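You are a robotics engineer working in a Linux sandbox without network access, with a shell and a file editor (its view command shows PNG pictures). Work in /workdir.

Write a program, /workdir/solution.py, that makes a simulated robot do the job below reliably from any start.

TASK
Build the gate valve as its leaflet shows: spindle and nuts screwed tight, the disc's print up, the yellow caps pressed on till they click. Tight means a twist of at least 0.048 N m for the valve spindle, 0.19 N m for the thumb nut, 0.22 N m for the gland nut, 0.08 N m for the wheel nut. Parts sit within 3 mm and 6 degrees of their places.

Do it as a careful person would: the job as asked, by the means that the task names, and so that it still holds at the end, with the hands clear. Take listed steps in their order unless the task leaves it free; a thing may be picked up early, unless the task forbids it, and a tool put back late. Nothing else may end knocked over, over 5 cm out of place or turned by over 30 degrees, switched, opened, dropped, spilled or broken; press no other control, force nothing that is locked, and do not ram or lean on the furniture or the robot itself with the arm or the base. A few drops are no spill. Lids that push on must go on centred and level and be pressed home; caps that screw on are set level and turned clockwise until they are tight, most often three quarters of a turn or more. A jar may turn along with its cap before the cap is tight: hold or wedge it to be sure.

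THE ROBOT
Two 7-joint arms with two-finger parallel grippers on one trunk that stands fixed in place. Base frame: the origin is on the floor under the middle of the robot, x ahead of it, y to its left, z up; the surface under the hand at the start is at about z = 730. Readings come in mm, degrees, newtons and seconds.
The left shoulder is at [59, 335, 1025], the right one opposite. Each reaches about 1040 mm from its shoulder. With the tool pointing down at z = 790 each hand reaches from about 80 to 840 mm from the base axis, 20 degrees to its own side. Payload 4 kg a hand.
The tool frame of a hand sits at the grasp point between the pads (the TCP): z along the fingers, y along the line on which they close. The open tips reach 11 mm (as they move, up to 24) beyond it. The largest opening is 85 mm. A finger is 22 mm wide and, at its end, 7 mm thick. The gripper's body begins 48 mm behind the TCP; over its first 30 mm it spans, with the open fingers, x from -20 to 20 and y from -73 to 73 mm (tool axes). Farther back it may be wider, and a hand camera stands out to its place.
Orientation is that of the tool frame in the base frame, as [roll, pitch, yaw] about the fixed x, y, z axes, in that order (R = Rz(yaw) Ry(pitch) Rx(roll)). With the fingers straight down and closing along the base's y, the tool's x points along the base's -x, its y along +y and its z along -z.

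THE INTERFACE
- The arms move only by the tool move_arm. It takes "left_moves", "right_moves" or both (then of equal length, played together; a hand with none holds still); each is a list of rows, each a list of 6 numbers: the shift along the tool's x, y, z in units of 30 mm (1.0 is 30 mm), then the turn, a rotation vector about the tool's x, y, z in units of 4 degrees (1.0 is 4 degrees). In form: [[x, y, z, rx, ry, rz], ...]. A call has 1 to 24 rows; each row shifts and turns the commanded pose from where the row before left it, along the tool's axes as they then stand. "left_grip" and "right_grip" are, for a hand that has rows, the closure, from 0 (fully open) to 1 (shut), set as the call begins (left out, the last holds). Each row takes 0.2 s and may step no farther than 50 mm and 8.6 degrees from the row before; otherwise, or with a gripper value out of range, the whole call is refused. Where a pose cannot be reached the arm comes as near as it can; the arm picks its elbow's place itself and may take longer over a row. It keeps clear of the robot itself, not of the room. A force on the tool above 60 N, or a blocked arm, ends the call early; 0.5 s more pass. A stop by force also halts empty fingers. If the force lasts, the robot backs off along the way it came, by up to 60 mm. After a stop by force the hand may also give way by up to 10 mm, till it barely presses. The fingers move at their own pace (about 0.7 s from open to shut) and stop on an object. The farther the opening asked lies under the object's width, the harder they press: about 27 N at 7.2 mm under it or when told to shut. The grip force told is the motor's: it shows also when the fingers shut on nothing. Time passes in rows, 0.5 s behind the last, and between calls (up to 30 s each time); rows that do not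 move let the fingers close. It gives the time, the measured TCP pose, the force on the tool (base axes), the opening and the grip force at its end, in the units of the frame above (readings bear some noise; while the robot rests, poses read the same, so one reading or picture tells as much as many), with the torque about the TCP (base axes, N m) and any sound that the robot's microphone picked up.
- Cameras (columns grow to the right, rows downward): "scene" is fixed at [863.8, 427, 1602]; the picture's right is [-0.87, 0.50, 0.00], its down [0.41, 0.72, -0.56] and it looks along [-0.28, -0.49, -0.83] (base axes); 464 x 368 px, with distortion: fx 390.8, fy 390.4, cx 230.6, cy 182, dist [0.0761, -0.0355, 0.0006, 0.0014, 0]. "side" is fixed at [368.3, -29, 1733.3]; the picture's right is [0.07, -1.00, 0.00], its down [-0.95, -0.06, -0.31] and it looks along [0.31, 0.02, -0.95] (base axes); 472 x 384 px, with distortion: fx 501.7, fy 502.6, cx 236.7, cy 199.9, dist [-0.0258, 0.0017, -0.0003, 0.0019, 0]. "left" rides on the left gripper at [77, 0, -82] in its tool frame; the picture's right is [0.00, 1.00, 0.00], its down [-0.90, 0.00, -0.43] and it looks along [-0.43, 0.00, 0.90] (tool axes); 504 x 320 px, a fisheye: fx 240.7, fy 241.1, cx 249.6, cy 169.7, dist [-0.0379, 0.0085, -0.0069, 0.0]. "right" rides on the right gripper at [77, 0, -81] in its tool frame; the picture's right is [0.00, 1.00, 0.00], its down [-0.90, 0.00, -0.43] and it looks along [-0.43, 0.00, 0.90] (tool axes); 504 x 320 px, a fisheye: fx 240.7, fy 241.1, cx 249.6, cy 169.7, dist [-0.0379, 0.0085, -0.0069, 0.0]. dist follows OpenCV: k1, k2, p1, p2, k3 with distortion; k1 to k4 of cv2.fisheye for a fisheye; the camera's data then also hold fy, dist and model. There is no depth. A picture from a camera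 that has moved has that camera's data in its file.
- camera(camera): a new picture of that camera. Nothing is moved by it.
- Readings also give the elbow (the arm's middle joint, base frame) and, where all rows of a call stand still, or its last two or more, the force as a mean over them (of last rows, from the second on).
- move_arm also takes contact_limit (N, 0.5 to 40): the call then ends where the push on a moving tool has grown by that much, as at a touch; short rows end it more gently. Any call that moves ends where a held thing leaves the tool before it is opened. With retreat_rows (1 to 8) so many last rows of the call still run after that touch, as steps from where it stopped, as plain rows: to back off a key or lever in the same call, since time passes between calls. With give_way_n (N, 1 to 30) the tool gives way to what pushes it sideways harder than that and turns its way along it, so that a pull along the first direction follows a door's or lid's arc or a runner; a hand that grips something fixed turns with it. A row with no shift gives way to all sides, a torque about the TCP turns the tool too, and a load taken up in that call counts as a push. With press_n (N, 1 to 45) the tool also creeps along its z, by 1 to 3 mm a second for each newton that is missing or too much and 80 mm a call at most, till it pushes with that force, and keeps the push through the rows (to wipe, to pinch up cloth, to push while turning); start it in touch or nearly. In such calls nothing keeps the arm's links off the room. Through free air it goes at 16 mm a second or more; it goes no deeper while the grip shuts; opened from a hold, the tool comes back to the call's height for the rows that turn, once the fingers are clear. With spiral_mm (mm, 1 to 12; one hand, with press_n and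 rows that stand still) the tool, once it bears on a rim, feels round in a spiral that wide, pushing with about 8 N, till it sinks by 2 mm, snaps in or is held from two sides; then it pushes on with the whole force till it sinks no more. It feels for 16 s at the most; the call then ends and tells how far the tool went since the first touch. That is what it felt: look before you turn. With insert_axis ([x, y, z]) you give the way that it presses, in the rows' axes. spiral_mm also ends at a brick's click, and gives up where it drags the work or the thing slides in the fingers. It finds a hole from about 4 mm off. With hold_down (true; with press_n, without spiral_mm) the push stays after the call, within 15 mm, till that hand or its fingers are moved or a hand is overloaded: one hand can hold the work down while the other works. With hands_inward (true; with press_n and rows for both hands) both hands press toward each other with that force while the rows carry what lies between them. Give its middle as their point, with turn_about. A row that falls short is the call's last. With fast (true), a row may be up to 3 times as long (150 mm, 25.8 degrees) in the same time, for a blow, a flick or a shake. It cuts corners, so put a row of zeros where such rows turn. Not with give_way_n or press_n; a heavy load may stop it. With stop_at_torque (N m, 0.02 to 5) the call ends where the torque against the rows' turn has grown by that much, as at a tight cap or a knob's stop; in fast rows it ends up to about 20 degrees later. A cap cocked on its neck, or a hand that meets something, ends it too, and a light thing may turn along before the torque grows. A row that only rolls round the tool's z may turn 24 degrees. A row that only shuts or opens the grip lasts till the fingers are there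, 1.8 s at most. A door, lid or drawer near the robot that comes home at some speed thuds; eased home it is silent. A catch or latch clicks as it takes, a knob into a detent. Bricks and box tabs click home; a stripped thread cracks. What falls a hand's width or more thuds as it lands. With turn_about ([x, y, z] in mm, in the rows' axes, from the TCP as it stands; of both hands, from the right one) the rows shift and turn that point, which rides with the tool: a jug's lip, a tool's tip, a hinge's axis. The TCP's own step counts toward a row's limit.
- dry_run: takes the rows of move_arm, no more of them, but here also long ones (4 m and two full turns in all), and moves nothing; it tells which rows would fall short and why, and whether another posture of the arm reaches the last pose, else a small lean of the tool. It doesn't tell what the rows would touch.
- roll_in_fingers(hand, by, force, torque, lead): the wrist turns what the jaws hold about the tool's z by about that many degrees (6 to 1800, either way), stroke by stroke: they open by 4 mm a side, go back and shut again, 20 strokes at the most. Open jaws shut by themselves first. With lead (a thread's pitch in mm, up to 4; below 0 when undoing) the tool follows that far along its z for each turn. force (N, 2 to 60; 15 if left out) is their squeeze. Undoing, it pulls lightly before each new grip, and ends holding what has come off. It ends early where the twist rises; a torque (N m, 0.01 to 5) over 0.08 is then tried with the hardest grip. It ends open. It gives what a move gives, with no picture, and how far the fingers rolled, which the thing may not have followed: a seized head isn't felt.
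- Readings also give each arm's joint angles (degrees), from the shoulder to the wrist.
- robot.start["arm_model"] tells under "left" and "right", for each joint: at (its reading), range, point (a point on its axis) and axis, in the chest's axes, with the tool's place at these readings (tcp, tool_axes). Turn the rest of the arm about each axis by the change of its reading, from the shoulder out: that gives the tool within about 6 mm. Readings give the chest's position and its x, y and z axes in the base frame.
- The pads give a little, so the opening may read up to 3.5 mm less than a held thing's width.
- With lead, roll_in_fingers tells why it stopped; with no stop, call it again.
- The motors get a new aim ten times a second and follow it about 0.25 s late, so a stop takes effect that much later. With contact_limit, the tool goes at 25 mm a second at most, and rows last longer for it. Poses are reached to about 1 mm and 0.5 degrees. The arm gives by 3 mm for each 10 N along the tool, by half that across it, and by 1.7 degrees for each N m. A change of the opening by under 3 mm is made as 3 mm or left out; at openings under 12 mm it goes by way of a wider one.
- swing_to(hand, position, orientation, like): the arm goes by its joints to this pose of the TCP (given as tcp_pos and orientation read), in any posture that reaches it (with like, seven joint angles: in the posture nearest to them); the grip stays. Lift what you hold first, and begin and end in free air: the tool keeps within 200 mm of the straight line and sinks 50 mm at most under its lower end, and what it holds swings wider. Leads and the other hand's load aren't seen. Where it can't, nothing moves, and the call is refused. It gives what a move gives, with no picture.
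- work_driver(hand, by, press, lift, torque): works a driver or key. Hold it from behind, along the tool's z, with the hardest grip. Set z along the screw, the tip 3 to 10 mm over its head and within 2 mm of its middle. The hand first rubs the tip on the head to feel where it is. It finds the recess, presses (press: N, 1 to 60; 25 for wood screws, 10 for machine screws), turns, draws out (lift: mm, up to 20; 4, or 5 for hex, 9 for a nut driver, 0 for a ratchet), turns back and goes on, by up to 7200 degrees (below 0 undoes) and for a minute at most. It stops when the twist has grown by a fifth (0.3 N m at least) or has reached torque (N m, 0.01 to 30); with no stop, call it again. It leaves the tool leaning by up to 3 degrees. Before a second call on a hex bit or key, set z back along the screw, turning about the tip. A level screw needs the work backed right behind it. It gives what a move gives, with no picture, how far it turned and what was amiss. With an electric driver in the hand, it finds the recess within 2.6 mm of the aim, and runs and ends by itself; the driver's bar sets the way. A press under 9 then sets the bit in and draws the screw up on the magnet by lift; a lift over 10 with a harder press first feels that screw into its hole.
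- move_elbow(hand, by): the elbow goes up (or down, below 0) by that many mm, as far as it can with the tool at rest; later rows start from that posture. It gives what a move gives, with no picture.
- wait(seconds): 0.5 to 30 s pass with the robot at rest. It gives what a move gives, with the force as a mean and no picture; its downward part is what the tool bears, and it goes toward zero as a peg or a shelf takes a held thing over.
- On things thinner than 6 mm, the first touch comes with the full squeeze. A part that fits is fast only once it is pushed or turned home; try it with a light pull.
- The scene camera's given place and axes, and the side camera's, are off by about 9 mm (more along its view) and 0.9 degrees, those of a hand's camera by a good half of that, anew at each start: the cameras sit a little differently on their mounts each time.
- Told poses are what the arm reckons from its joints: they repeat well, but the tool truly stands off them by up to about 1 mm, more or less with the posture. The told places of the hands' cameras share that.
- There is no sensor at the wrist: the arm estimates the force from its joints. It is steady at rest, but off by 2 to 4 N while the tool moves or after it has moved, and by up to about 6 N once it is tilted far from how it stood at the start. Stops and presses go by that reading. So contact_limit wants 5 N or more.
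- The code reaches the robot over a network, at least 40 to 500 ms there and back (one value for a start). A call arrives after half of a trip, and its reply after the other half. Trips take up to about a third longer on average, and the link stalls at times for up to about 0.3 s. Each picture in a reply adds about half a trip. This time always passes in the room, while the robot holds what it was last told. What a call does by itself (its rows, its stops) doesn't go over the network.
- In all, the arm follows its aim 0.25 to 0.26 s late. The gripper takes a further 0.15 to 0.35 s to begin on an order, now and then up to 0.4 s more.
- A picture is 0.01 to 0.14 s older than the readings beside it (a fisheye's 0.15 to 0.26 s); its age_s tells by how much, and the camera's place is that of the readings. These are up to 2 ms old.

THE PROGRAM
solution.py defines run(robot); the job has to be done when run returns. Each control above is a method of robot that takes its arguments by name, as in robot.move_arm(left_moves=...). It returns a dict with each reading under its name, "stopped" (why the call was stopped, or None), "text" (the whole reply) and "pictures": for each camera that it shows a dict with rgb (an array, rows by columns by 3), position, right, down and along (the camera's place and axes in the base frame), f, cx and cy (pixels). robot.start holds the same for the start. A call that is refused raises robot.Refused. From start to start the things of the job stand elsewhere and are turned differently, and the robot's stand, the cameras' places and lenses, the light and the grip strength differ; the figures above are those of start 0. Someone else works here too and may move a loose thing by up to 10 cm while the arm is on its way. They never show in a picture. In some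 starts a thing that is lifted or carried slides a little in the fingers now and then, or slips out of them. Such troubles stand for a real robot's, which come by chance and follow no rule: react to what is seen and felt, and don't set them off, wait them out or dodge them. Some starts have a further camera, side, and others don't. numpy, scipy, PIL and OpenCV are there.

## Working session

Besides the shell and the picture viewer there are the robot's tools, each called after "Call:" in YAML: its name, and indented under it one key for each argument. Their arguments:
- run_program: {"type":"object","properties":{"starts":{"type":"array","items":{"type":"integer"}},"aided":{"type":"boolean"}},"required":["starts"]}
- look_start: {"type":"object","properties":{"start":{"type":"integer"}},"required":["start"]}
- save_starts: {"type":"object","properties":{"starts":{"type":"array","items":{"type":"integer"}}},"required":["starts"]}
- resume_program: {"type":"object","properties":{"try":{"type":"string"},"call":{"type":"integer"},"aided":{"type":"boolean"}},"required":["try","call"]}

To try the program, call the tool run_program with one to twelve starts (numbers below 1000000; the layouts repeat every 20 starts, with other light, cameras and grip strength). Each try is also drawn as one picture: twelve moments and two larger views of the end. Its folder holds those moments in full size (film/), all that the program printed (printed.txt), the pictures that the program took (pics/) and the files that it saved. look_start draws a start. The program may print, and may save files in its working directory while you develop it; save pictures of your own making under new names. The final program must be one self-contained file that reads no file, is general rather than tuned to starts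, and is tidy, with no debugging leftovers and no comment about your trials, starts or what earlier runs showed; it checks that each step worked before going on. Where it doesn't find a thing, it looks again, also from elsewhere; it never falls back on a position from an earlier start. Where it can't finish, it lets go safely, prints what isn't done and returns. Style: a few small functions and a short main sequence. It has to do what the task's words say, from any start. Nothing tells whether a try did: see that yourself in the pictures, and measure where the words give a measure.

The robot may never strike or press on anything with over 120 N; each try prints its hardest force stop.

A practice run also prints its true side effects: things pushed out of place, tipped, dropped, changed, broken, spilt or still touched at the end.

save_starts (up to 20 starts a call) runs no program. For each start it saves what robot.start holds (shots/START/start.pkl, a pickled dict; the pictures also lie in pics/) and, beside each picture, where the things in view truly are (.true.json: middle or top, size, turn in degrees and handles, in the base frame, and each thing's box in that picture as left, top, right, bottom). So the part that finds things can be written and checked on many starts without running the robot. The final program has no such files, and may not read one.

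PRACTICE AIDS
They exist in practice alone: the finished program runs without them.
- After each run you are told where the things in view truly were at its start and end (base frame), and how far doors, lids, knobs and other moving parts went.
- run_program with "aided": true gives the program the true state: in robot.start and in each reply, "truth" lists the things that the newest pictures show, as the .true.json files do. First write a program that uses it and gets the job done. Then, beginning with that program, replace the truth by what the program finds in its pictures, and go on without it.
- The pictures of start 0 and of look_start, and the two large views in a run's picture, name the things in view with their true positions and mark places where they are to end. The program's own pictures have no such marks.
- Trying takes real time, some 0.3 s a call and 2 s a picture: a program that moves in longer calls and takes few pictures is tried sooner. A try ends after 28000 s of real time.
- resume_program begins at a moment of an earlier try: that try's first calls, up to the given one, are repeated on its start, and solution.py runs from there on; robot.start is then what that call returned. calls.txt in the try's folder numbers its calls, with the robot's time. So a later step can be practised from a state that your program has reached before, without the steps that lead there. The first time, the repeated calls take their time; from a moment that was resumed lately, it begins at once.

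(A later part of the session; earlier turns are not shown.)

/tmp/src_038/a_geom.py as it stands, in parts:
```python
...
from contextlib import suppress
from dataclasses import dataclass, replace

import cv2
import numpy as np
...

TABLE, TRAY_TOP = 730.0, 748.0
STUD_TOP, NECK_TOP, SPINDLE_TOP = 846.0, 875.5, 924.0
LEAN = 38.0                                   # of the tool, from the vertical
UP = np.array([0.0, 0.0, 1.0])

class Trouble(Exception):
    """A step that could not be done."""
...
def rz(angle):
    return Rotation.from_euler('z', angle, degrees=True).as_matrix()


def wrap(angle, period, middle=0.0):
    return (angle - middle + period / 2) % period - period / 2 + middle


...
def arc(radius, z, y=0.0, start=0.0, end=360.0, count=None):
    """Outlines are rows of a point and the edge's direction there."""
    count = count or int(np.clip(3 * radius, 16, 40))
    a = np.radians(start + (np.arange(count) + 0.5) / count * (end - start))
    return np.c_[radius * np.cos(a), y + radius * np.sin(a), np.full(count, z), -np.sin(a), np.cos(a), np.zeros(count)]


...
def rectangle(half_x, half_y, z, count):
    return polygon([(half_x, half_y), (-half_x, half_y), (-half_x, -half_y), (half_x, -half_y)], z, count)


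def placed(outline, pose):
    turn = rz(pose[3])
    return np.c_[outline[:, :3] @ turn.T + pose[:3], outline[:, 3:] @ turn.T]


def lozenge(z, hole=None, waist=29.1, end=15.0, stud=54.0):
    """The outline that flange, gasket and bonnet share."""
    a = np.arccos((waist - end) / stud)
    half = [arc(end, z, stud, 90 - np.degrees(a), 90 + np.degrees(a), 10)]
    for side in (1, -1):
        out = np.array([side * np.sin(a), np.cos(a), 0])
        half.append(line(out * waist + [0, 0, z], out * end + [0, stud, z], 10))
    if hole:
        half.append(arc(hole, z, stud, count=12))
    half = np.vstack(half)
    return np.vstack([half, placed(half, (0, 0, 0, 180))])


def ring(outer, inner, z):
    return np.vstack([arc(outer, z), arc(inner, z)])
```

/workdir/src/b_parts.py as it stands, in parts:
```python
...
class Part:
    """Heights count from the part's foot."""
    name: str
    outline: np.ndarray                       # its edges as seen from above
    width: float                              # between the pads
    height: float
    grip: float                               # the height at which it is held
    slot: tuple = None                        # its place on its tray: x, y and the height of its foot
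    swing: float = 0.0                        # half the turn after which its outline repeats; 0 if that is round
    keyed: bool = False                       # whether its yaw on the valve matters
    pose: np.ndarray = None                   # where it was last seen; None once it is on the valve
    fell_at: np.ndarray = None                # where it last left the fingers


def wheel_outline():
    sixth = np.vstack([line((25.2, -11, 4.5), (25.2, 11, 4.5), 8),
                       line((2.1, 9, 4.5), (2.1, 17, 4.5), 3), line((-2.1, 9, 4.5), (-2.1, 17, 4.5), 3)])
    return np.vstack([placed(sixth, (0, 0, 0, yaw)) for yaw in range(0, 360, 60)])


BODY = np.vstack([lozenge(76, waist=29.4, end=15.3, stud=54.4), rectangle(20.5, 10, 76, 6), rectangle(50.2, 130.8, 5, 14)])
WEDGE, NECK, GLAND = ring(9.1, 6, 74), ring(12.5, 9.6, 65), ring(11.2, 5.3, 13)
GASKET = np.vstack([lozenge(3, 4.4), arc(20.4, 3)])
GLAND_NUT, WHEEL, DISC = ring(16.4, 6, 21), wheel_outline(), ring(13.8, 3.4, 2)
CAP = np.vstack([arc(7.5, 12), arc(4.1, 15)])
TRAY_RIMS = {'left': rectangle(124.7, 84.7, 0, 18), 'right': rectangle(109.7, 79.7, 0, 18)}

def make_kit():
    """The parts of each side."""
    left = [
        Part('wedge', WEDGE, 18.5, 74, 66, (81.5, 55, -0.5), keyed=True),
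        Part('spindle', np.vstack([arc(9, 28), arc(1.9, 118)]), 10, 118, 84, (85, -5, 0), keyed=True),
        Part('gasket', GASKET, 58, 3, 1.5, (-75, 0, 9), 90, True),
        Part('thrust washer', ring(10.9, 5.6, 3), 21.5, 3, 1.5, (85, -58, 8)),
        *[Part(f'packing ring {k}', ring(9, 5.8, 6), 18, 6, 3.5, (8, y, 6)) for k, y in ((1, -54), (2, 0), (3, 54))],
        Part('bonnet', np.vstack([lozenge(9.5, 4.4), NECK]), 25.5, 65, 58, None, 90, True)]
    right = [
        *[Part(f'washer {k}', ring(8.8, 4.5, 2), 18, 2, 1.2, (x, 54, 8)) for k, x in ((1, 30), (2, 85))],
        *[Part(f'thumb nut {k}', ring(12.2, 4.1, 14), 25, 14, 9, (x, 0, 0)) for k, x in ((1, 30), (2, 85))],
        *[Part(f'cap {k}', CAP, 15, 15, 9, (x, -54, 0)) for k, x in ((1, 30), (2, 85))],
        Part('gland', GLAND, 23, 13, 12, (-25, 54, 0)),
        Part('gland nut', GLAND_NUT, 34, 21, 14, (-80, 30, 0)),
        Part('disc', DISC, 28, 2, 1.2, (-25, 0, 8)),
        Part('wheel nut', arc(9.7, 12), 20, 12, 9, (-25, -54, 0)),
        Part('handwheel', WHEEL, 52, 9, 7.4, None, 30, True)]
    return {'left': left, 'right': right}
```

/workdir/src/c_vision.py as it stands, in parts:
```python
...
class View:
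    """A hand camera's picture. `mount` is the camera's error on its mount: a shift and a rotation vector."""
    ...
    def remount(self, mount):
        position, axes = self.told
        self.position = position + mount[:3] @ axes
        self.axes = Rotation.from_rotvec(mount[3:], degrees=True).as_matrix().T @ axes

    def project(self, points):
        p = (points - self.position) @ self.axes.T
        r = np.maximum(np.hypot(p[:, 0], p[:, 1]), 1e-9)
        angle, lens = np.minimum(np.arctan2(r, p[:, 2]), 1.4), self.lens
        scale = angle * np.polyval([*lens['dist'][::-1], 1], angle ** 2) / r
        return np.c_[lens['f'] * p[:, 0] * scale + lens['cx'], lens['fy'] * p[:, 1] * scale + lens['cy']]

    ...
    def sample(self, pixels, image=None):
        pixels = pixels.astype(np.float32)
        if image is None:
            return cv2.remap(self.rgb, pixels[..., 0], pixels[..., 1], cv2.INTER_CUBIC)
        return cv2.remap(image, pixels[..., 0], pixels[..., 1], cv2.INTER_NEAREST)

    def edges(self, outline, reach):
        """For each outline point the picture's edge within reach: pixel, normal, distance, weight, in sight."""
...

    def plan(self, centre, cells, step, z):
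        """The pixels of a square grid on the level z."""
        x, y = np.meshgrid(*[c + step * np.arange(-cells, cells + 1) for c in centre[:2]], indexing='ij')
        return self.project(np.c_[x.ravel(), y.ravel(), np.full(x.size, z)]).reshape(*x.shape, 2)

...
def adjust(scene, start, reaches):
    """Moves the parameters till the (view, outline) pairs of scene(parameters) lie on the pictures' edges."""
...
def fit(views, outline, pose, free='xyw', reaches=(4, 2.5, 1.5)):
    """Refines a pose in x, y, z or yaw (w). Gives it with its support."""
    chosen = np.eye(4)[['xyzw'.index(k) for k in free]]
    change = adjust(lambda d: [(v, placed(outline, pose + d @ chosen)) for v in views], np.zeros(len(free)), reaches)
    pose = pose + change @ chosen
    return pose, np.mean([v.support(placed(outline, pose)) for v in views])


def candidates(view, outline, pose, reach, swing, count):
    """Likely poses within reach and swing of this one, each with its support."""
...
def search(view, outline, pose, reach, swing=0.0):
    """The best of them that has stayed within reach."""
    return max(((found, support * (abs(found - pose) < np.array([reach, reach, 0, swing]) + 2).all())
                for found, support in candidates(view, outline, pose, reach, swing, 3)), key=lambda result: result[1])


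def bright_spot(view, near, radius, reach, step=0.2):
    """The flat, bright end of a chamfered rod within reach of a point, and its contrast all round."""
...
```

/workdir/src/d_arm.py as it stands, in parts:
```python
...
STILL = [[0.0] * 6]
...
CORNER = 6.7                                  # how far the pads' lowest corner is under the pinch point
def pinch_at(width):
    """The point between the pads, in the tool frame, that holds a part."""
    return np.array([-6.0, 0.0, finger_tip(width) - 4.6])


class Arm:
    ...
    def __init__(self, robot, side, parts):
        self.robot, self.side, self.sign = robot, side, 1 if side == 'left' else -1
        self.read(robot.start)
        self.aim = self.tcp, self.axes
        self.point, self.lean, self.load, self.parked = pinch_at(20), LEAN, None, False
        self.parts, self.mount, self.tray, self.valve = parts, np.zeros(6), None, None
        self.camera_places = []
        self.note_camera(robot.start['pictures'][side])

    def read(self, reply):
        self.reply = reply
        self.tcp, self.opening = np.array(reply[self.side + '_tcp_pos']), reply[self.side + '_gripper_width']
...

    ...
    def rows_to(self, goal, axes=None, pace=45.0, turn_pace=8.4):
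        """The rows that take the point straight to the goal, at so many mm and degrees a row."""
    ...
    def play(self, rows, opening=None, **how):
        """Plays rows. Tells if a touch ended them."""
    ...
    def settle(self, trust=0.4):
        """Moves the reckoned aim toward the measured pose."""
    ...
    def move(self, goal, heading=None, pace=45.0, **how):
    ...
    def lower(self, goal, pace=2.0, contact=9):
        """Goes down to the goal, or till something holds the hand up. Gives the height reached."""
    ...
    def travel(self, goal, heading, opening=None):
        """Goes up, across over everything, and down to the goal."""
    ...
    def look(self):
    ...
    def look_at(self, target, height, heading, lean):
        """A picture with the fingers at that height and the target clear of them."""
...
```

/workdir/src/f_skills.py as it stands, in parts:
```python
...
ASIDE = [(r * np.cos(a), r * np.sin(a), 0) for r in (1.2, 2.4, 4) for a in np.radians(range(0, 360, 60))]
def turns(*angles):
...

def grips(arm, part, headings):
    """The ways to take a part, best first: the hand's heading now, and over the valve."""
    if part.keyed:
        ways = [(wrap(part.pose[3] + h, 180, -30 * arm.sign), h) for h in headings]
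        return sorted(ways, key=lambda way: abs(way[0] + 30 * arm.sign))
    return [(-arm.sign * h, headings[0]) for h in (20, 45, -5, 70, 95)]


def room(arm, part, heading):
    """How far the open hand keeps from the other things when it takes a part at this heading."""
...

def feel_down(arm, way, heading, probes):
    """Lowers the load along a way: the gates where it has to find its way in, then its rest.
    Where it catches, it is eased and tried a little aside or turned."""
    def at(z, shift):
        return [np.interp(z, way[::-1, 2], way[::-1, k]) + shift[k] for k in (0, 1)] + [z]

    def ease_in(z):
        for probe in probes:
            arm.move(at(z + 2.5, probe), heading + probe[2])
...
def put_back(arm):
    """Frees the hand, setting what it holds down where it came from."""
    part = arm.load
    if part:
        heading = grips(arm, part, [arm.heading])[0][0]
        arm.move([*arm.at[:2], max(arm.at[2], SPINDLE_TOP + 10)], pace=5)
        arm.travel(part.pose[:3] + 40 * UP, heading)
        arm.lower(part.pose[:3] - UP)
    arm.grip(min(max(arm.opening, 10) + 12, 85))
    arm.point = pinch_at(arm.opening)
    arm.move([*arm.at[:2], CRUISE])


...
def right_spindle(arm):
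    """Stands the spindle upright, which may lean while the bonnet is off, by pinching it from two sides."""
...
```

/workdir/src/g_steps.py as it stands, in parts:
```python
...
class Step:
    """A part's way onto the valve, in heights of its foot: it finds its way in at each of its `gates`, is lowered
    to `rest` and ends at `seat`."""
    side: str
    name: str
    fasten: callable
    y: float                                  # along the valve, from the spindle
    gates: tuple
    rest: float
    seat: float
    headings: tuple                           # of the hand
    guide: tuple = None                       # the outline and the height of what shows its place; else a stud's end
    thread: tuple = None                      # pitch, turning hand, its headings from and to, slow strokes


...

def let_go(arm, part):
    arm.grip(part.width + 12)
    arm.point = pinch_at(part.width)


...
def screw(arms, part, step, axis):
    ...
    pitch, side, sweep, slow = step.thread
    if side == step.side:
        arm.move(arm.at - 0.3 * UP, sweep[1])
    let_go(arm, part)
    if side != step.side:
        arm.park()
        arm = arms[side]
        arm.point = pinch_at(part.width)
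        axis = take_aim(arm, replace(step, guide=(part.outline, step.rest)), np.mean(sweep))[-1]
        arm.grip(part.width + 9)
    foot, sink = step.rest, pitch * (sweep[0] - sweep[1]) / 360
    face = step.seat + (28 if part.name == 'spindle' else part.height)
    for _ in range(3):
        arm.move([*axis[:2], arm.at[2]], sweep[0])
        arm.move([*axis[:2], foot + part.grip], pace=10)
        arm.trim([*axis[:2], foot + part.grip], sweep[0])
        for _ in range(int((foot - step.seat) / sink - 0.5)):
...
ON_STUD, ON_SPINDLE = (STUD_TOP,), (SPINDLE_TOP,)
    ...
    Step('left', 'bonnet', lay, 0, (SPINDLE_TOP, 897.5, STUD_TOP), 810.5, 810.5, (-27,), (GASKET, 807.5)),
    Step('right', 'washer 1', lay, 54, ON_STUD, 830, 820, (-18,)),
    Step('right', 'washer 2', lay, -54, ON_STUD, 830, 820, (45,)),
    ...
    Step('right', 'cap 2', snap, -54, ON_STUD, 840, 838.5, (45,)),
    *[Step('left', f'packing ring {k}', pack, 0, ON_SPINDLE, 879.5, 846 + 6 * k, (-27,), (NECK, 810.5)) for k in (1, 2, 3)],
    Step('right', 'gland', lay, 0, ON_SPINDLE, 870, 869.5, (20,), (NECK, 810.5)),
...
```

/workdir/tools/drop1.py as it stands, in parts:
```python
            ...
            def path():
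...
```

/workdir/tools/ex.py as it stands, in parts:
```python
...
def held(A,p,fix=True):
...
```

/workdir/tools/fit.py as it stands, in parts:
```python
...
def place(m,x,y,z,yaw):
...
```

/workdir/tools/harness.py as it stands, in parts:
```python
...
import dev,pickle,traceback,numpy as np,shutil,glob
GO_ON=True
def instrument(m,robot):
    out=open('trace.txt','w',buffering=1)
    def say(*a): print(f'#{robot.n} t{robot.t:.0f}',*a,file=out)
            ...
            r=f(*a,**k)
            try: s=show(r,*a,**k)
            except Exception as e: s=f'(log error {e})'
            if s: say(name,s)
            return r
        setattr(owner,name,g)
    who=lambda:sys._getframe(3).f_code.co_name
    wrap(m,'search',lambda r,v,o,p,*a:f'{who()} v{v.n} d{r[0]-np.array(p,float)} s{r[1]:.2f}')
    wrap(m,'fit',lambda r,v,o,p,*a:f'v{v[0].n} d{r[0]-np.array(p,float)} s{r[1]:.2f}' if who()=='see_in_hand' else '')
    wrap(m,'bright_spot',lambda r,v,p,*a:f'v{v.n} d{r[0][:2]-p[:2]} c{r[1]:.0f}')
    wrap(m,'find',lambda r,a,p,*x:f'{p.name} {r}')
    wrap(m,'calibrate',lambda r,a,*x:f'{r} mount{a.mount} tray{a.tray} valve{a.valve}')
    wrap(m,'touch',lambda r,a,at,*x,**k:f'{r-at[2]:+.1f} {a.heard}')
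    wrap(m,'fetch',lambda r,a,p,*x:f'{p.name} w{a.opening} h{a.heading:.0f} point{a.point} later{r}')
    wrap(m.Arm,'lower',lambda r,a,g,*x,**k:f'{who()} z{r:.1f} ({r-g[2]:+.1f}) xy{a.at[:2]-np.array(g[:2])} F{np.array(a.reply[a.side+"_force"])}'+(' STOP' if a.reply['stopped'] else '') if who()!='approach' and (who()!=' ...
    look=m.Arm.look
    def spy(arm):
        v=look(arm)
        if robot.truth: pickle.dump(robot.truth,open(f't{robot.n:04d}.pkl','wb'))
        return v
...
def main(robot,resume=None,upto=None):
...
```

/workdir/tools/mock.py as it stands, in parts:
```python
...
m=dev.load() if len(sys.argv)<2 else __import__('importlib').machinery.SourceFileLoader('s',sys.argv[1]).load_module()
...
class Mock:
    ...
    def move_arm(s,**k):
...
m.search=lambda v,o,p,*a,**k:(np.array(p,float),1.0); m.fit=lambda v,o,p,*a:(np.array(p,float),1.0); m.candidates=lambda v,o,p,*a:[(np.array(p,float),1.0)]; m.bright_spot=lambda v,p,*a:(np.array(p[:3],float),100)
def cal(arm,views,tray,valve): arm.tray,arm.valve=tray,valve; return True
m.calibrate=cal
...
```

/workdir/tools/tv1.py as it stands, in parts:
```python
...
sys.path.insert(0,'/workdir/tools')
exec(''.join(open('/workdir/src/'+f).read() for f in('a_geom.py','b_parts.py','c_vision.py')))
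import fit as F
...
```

```bash
cd /workdir; cp -r src /tmp/src_040; python3 - <<'E'
import re
def sub(f,a,b,n=1):
    s=open('src/'+f).read(); assert s.count(a)>=1,(f,a); open('src/'+f,'w').write(s.replace(a,b) if n==0 else s.replace(a,b,n))
sub('a_geom.py','from dataclasses import dataclass, replace\n','from dataclasses import dataclass\nfrom itertools import islice\n')
sub('a_geom.py','TABLE, TRAY_TOP = 730.0, 748.0','TABLE, PLATE_TOP, TRAY_TOP = 730.0, 738.0, 748.0')
sub('b_parts.py',"# where it was last seen; None once it is on the valve","# where it was last seen")
sub('b_parts.py',"GASKET = np.vstack([lozenge(3, 4.4), arc(20.4, 3)])\nGLAND_NUT, WHEEL, DISC = ring(16.4, 6, 21), wheel_outline(), ring(13.8, 3.4, 2)\n",
"GASKET, FLANGE = np.vstack([lozenge(3, 4.4), arc(20.4, 3)]), lozenge(9.5, 4.4)\nWASHER, THUMB_NUT = ring(8.8, 4.5, 2), ring(12.2, 4.1, 14)\nGLAND_NUT, WHEEL, DISC = ring(16.4, 6, 21), wheel_outline(), ring(13.8, 3.4, 2)\n")
sub('b_parts.py',"TRAY_RIMS =","VALVE_HULL = np.vstack([rectangle(22, 130, 55, 16), lozenge(90), rectangle(12, 66, 124, 8), arc(29, 194)])\nTRAY_RIMS =")
sub('b_parts.py',"np.vstack([lozenge(9.5, 4.4), NECK])","np.vstack([FLANGE, NECK])")
sub('b_parts.py',"ring(8.8, 4.5, 2), 18","WASHER, 18")
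sub('b_parts.py',"ring(12.2, 4.1, 14), 25","THUMB_NUT, 25")
sub('c_vision.py','''    def plan(self''','''    def strength(self, outline):
        """Like the support, but faint and displaced edges count for less."""
        _, _, distance, weight, in_sight = self.edges(outline, 2.0)
        return (weight * np.exp(-(distance / 0.6) ** 2)).sum() / max(in_sight.sum(), len(outline) / 2)

    def plan(self''')
sub('d_arm.py',"        self.parts, self.mount, self.tray, self.valve = parts, np.zeros(6), None, None\n        self.camera_places = []\n",
"        self.parts, self.tray, self.posts, self.valve = parts, None, [], None\n        self.mount, self.camera_places = np.zeros(6), []\n")
E
cat > src/e_find.py <<'E'
# ---------------------------------------------------------------- finding things

def tray_outline(arm):
    low = [placed(p.outline, (*p.slot, 0)) for p in arm.parts if p.slot and p.height < 30]
    return np.vstack([TRAY_RIMS[arm.side], *low])


def calibrate(arm, views, tray, valve):
    """Fits the camera's error on its mount, the tray and the valve to all views at once. Tells if they agree."""
    rim = tray_outline(arm)

    def poses(x):
        return tray + [x[6], x[7], 0, x[8]], valve + [x[9], x[10], 0, x[11]]

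    def scene(x):
        both = np.vstack([placed(outline, pose) for outline, pose in zip((rim, BODY), poses(x))])
        for view in views:
            view.remount(x[:6])
        return [(view, both) for view in views]

    best = adjust(scene, np.r_[arm.mount, np.zeros(6)], (12, 8, 5, 3, 2, 1.5, 1.5))
    if min(view.support(outline, least=40) for view, outline in scene(best)) < 0.5:
        return False
    arm.mount, (arm.tray, arm.valve) = best[:6], poses(best)
    return True


def survey(arm):
    """Finds this side's tray and the valve."""
    side = arm.sign
    arm.grip(50)
    for shift in (0, 40, -40):
        middle = (660 + shift, side * 265, TRAY_TOP, 0)
        views = [arm.look_at(middle, 980, shift / 2, 30)]
        tray = search(views[0], tray_outline(arm), middle, 150, 60)[0]
        views += [arm.look_at(tray, 895, side * 55, 25), arm.look_at(tray, 895, -side * 75, 35)]
        views.append(arm.look_at((740 + shift / 2, -20, TABLE + 40), 895, -side * 80, 45))
        views.append(arm.look_at((740 + shift / 2, -20, TABLE + 40), 895, side * 15, 30))
        valve = search(views[-1], BODY, (740, -20, TABLE, 0), 80, 15)[0]
        if calibrate(arm, views, tray, valve):
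            break
    else:
        raise Trouble(f'the {arm.side} camera did not find its tray and the valve')
    for part in arm.parts:
        if part.slot:
            part.pose = arm.tray + [*rz(arm.tray[3]) @ part.slot, 0]
            arm.posts += [part.pose] * (part.slot[2] > 0)


def floor_under(arm, pose):
    """The height of what a loose part stands on there. None where the hand cannot get at it."""
    on_tray, on_valve = (abs((pose - base)[:3] @ rz(base[3]))[:2] for base in (arm.tray, arm.valve))
    if (on_tray < TRAY_RIMS[arm.side][:, :2].max(0)).all():
        return TRAY_TOP
    if (on_valve < BODY[:, :2].max(0)).all():
        return PLATE_TOP if on_valve[0] > 25 else None
    return TABLE if 450 < pose[0] < 860 and -220 < arm.sign * pose[1] < 560 else None


def likely_places(arm, part):
    """Yields where a part may be: its last place, then what looks like it where it fell and all over this side."""
    spots = [place[:2] for place in (part.fell_at, part.pose) if place is not None]
    spots += [(600, arm.sign * 75 - 20), arm.tray[:2], (810, arm.sign * 130 - 20), (620, arm.sign * 400), (620, -arm.sign * 90)]
    taken = arm.posts + [p.pose for p in arm.parts if p is not part and p.pose is not None]
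    if part.pose is not None:
        yield part.pose
    found = []
    for k, (x, y) in enumerate(spots):
        near_valve = np.hypot(x - arm.valve[0], y - arm.valve[1]) < 110
        arm.grip(60)
        view = arm.look_at((x, y, TABLE), 945 if near_valve else 885, arm.sign * (10 if k % 2 else -20), 25)
        found += [(view.strength(placed(part.outline, pose)), pose) for z in (TABLE, PLATE_TOP, TRAY_TOP)
                  for pose, _ in candidates(view, part.outline, (x, y, z, 0), 140, part.swing, 15)
                  if floor_under(arm, pose) == z]
        for strength, pose in sorted(found, key=lambda result: -result[0]):
            if strength > (0.52 if k + 1 < len(spots) else 0.4) and all(np.hypot(*(pose - p)[:2]) > 10 for p in taken):
                taken.append(pose)
                yield pose


def square_yaw(view, pose):
    """Of the handwheel's three like yaws, the one along which the sides of its square hole lie."""
    def redder_at_sides(yaw):
        points = placed(arc(4.6, 9, start=-22.5, end=337.5, count=8), [*pose[:3], yaw])
        red, green, _ = view.sample(view.project(points[:, :3])[None])[0].T
        return (red - green)[::2].mean() - (red - green)[1::2].mean()
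    return max(pose[3] + np.array([0, 60, 120]), key=redder_at_sides)


E
python3 - <<'E'
s=open('/workdir/src/f_skills.py').read()
a=s.index('def grips('); b=s.index('def feel_down(')
s=s[:a]+'''def room(arm, part, pose, heading):
    """How far the open hand keeps from the other things when it takes a part there at this heading."""
    things = [(p.outline, p.pose) for p in arm.parts if p is not part and p.pose is not None]
    things += [(arc(5, 2), post) for post in arm.posts if np.hypot(*(post - pose)[:2]) > 8]
    things += [(TRAY_RIMS[arm.side], arm.tray), (VALVE_HULL, arm.valve)]
    points = np.vstack([placed(*thing)[:, :3] for thing in things])
    ahead, aside, up = ((points - pose[:3] - max(part.grip - CORNER, 0) * UP) @ rz(heading)).T
    gaps = [abs(aside) - part.width / 2 - 15 - 0.3 * up, (0.8 * abs(ahead) - up) / 1.3, ahead - np.where(up < 100, 17, 40)]
    return min(np.max(gaps, axis=0).min(), 5)


def best_grip(arm, part, pose, headings):
    """The way to take a part that leaves the most room: the hand's heading now, and over the valve."""
    if part.keyed:
        ways = [(wrap(pose[3] + h, 180, -30 * arm.sign), h) for h in headings]
        ways.sort(key=lambda way: abs(way[0] + 30 * arm.sign))
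    else:
        ways = [(-arm.sign * h, headings[0]) for h in (20, 45, -5, 70, 95, -30)]
    return max(ways, key=lambda way: room(arm, part, pose, way[0]))


def approach(arm, part, headings):
    """Brings the open hand over a part and sees it from close by."""
    for pose in islice(likely_places(arm, part), 10):
        heading = best_grip(arm, part, pose, headings)[0]
        if room(arm, part, pose, heading) < -10:
            continue
        hover = pose[:3] + UP * max(part.height + 16, 36)
        arm.travel(hover + 45 * UP, heading, part.width + 13)
        arm.lower(hover, 5, 15)
        view = arm.look()
        seen, support = search(view, part.outline, pose, 7, min(part.swing, 10))
        if support > (0.55 if pose is part.pose and part.fell_at is None else 0.7):
            part.pose = np.r_[seen[:3], square_yaw(view, seen) if part.name == 'handwheel' else seen[3]]
            return
    raise Trouble(f'the {part.name} was not found standing within reach')


def fetch(arm, part, headings):
    """Takes a part and steers by its foot from then on. Gives the heading for the valve."""
    arm.point = pinch_at(part.width)
    approach(arm, part, headings)
    heading, later = best_grip(arm, part, part.pose, headings)
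    grip, floor = part.pose[:3] + UP * part.grip, floor_under(arm, part.pose) or TABLE
    if grip[2] < floor + CORNER - 1:            # lying flat: the pads' corners go right down to the floor
        grip[2] = floor + CORNER - 0.7
    arm.move([*grip[:2], arm.at[2]], heading)
    arm.lower(grip + 5 * UP, 4, 12)
    if arm.lower(grip) > grip[2] + 3:
        raise Trouble(f'the fingers did not get down to the {part.name}')
    arm.grip(0)
    if abs(arm.opening - part.width) > 2:
        part.fell_at = part.pose
        raise Trouble(f'the fingers missed the {part.name}')
    arm.point, arm.load = (part.pose[:3] - arm.tcp) @ arm.axes * [1, 0, 1], part
    arm.move(arm.at + UP * (14 if part.height < 70 else 36), pace=4)
    return later


def carry(arm, part):
    """Takes the load to the front of the valve, no higher than the parts still standing about demand."""
    height = TRAY_TOP + 15 + max(25, *(p.height * (p is not part) for p in arm.parts))
    front = [arm.valve[0] - 100, arm.valve[1] + 55 * arm.sign, height]
    arm.play(arm.rows_to([*arm.at[:2], height]) + arm.rows_to(front))
    arm.settle()


def see_in_hand(arm, part, heading):
    """Measures how the load sits in the fingers. Gives the heading that squares it to the base frame."""
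    if abs(arm.opening - part.width) > 2.2:
        raise Trouble(f'the {part.name} has slid in the fingers')
    if part.name == 'spindle':
        return heading
    view, long = arm.look(), part.swing == 90
    lowest = part.outline[part.outline[:, 2] < part.outline[:, 2].min() + 5]
    expected = np.r_[view.tcp + view.tool_axes @ arm.point, arm.heading - heading]
    pose, support = fit([view], lowest, expected, 'xy', (3, 2, 1.5))
    if long or support < 0.6:
        pose, support = search(view, lowest, expected, 9, 12 * long)
    if long:
        pose, support = fit([view], lowest, pose, 'xyzw', (5, 3, 2, 1.5))
    if support < 0.6:
        return heading
    arm.point = (pose[:3] - view.tcp) @ view.tool_axes
    if part.name == 'bonnet':                 # it swings in the fingers, so the hand leans to bring it upright
        top, support = search(view, NECK, pose, 8)
        ahead = ((top - pose)[:3] @ rz(arm.heading))[0]
        arm.lean += np.degrees(ahead / (NECK[0, 2] - FLANGE[0, 2])) * (support > 0.55)
    return heading - (pose - expected)[3]


'''+s[b:]
s=s.replace("heading = grips(arm, part, [arm.heading])[0][0]","heading = best_grip(arm, part, part.pose, [arm.held_at])[0]")
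open('/workdir/src/f_skills.py','w').write(s)
E
grep -n "held_at" src/*.py
```

```text
src/f_skills.py:137:        heading = best_grip(arm, part, part.pose, [arm.held_at])[0]
```

```bash
cd /workdir; python3 - <<'E'
def sub(f,a,b):
    s=open('src/'+f).read(); assert s.count(a)==1,(f,a,s.count(a)); open('src/'+f,'w').write(s.replace(a,b))
sub('f_skills.py',"        heading = best_grip(arm, part, part.pose, [arm.held_at])[0]\n","")
sub('f_skills.py',"arm.travel(part.pose[:3] + 40 * UP, heading)","arm.travel(part.pose[:3] + 40 * UP, arm.taken_at)")
sub('f_skills.py',"    heading, later = best_grip(arm, part, part.pose, headings)\n","    arm.taken_at, later = best_grip(arm, part, part.pose, headings)\n")
sub('f_skills.py',"    arm.move([*grip[:2], arm.at[2]], heading)\n","    arm.move([*grip[:2], arm.at[2]], arm.taken_at)\n")
sub('d_arm.py',"        self.point, self.lean, self.load, self.parked = pinch_at(20), LEAN, None, False\n",
"        self.point, self.lean, self.parked = pinch_at(20), LEAN, False\n        self.load, self.taken_at = None, 0.0        # the part in the fingers, and the heading at which it was taken\n")
s=open('src/g_steps.py').read()
a=s.index('    guide: tuple = None'); b=s.index('def let_go(')
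s=s[:a]+'''    guide: tuple                              # the outline and the foot's height of what shows its place
    thread: tuple = None                      # pitch, turning hand, its headings from and to, slow strokes


def see_place(arm, step, heading, outline, foot):
    """Looks down on a step's place with the hand as it will work there. Gives the view and the outline's pose."""
    for above in (10, 30):
        arm.travel(arm.on_valve(step.y, max(step.gates[-1], STUD_TOP) + above), heading, 45)
        view = arm.look()
        pose, support = search(view, outline, arm.on_valve(step.y, foot), 4, 30 * (outline is WHEEL))
        if support > 0.4:
            return view, pose
    raise Trouble(f'the place for the {step.name} is not as it should be')


def take_aim(arm, step, heading):
    """Gives a part's way onto the valve: by what lies there, and by the end of the rod where that shows."""
    view, centre = see_place(arm, step, heading, *step.guide)
    way = np.array([[*centre[:2], z] for z in (*step.gates, step.rest)])
    if step.gates[0] == STUD_TOP:
        to_stud = (arm.on_valve(step.y or -STUD_Y, 0) - arm.on_valve(step.y, 0))[:3]
        end, contrast = bright_spot(view, way[0] + to_stud, 3.0, 2.5)
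        if contrast > 25:
            way[:, :2] = (end - to_stud)[:2]
    elif step.gates[0] == SPINDLE_TOP:
        if step.gates[-1] < SPINDLE_TOP:
            arm.play(arm.rows_to(way[0] + 10 * UP) + STILL)
            view = arm.look()
        end, contrast = bright_spot(view, way[0], 1.9, 2.5 if step.seat > STUD_TOP else 8)
        if contrast > 30:
            way[way[:, 2] > 890, :2] = end[:2]
    return way


def check_level(arm, part, centre):
    """Sees that the gasket has not tipped in the fingers, as it does where a stud has missed its hole."""
    expected = np.r_[centre[:2], arm.at[2], arm.valve[3]]
    pose, support = fit([arm.look()], part.outline, expected, 'xyw', (3, 2, 1.5))
    if support < 0.6 or abs(pose - expected).max() > 1.5:
        raise Trouble(f'the {part.name} is not on both studs')


def put_on(arm, part, step):
    """Fetches a part and lowers it to its rest, still held. Gives the place of its axis."""
    if part.name in ('thrust washer', 'bonnet'):
        right_spindle(arm)
    arm.point = pinch_at(part.width)
    ways = {heading: take_aim(arm, step, heading) for heading in step.headings}
    heading = fetch(arm, part, step.headings)
    way = ways[heading]
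    if part.name == 'wedge':                  # it leans in its tray, and so in the fingers
        way[:, 0] -= 2.3, 0.5
    carry(arm, part)
    heading = see_in_hand(arm, part, heading) + arm.valve[3] * part.keyed
    arm.travel(way[0] + 8 * UP, heading)
    probes = turns(2, 4) * part.keyed + ASIDE + turns(*range(7, 47, 3)) * (part.name == 'handwheel')
    feel_down(arm, way, heading, probes)
    if part.name == 'gasket' and arm.load:
        check_level(arm, part, way[-1])
    arm.parts.remove(part)
    return arm.valve if part.name == 'spindle' else way[-1]


'''+s[b:]
s=s.replace("axis = take_aim(arm, replace(step, guide=(part.outline, step.rest)), np.mean(sweep))[-1]","axis = see_place(arm, step, np.mean(sweep), part.outline, step.rest)[1]")
a=s.index("    Step('right', 'washer 1'"); b=s.index("    *[Step('left', f'packing")
s=s[:a]+'''    Step('right', 'washer 1', lay, STUD_Y, ON_STUD, 830, 820, (-18,), (placed(FLANGE, (0, -STUD_Y, 0, 0)), 810.5)),
    Step('right', 'washer 2', lay, -STUD_Y, ON_STUD, 830, 820, (45,), (placed(FLANGE, (0, STUD_Y, 0, 0)), 810.5)),
    Step('right', 'thumb nut 1', screw, STUD_Y, ON_STUD, 829.5, 822, (-18,), (arc(8.8, 2), 820), (1.25, 'left', (-8, -93), 7)),
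    Step('right', 'thumb nut 2', screw, -STUD_Y, ON_STUD, 829.5, 822, (90,), (arc(8.8, 2), 820), (1.25, 'right', (90, 8), 7)),
    Step('right', 'cap 1', snap, STUD_Y, ON_STUD, 840, 838.5, (-18,), (THUMB_NUT, 822)),
    Step('right', 'cap 2', snap, -STUD_Y, ON_STUD, 840, 838.5, (45,), (THUMB_NUT, 822)),
'''+s[b:]
open('src/g_steps.py','w').write(s)
sub('a_geom.py',"STUD_TOP, NECK_TOP, SPINDLE_TOP = 846.0, 875.5, 924.0\n","STUD_TOP, NECK_TOP, SPINDLE_TOP = 846.0, 875.5, 924.0\nSTUD_Y = 54.0                                 # from the spindle to either stud\n")
sub('a_geom.py',"stud=54.0","stud=STUD_Y")
E
python3 tools/mock.py
```

```text
wedge 42; spindle 172; gasket 41; thrust washer 53; the bonnet was not found standing within reach; trying again
the bonnet was not found standing within reach; trying again
the bonnet was not found standing within reach; trying again
the bonnet was not found standing within reach
Stopped: the bonnet could not be put on. Not done: bonnet, washer 1, washer 2, thumb nut 1, thumb nut 2, cap 1, cap 2, packing ring 1, packing ring 2, packing ring 3, gland, gland nut, handwheel, disc, wheel nut.

 579.9999999999948 353 53
```

```bash
cd /workdir; python3 - <<'E'
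def sub(f,a,b):
    s=open(f).read(); assert s.count(a)==1,(f,a,s.count(a)); open(f,'w').write(s.replace(a,b))
sub('tools/mock.py',"def cal(arm","m.View.strength=lambda s,o:1.0\ndef cal(arm")
sub('tools/harness.py',"    wrap(m,'find',lambda r,a,p,*x:f'{p.name} {r}')\n",'''    places=m.likely_places
    def logged_places(arm,part):
        for pose in places(arm,part): say('place',part.name,pose); yield pose
    m.likely_places=logged_places
    carry=m.carry; rng=np.random.default_rng(int(abs(robot.start['left_tcp_pos'][0])*10)+SEED); done=set()
    def dropping(arm,part):
        if part.name in done or rng.random()>=DROP.get(part.name.rstrip(' 123'),DROP.get('',0)): done.add(part.name); return carry(arm,part)
        done.add(part.name); play=arm.play; got=[]; aim=arm.aim
        arm.play=lambda rows,*a,**k:got.extend(rows); arm.settle=lambda *a:None; carry(arm,part); del arm.play,arm.settle
        k=int(rng.integers(0,len(got)+1)); g={arm.side+'_grip':float(1-min(part.width+12,85)/85)}
        if k: robot.move_arm(**{arm.side+'_moves':got[:k]})
        arm.read(robot.move_arm(**{arm.side+'_moves':(got[k:k+3] or m.STILL)},**g)); arm.settle(1.0); say('DROPPED',part.name,arm.at)
        arm.move(arm.at+60*m.UP,opening=0)
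    m.carry=dropping
    wrap(m,'see_in_hand',lambda r,a,p,*x:f'{p.name} lean{a.lean:.1f} heading{r:.1f}' if p.swing else '')
''')
sub('tools/harness.py',"GO_ON=True\n","GO_ON=True; DROP={}; SEED=0\n")
sub('tools/harness.py',"if who()=='see_in_hand' else ''","if who() in('see_in_hand','check_level') else ''")
E
python3 tools/mock.py; sed -n '/^def screw/,/^ON_STUD/p' src/g_steps.py | head -5
```

```text
wedge 42; spindle 172; gasket 41; thrust washer 53; bonnet 69; washer 1 45; washer 2 39; thumb nut 1 270; thumb nut 2 269; cap 1 51; cap 2 49; packing ring 1 51; packing ring 2 45; packing ring 3 45; gland 45; gland nut 204; handwheel 52; disc 36; wheel nut 252; 
 1906.0000000001662 949 83
def screw(arms, part, step, axis):
    """Turns a part down its thread, feels that it is down, and tightens it till the pads slip."""
    arm = arms[step.side]
    pitch, side, sweep, slow = step.thread
    if side == step.side:
```

```bash
cd /workdir; cat > solution.py <<'E'
import sys; sys.path.insert(0,'/workdir/tools')
import harness
def run(robot): harness.main(robot)
E
```

```text
(no output)
```

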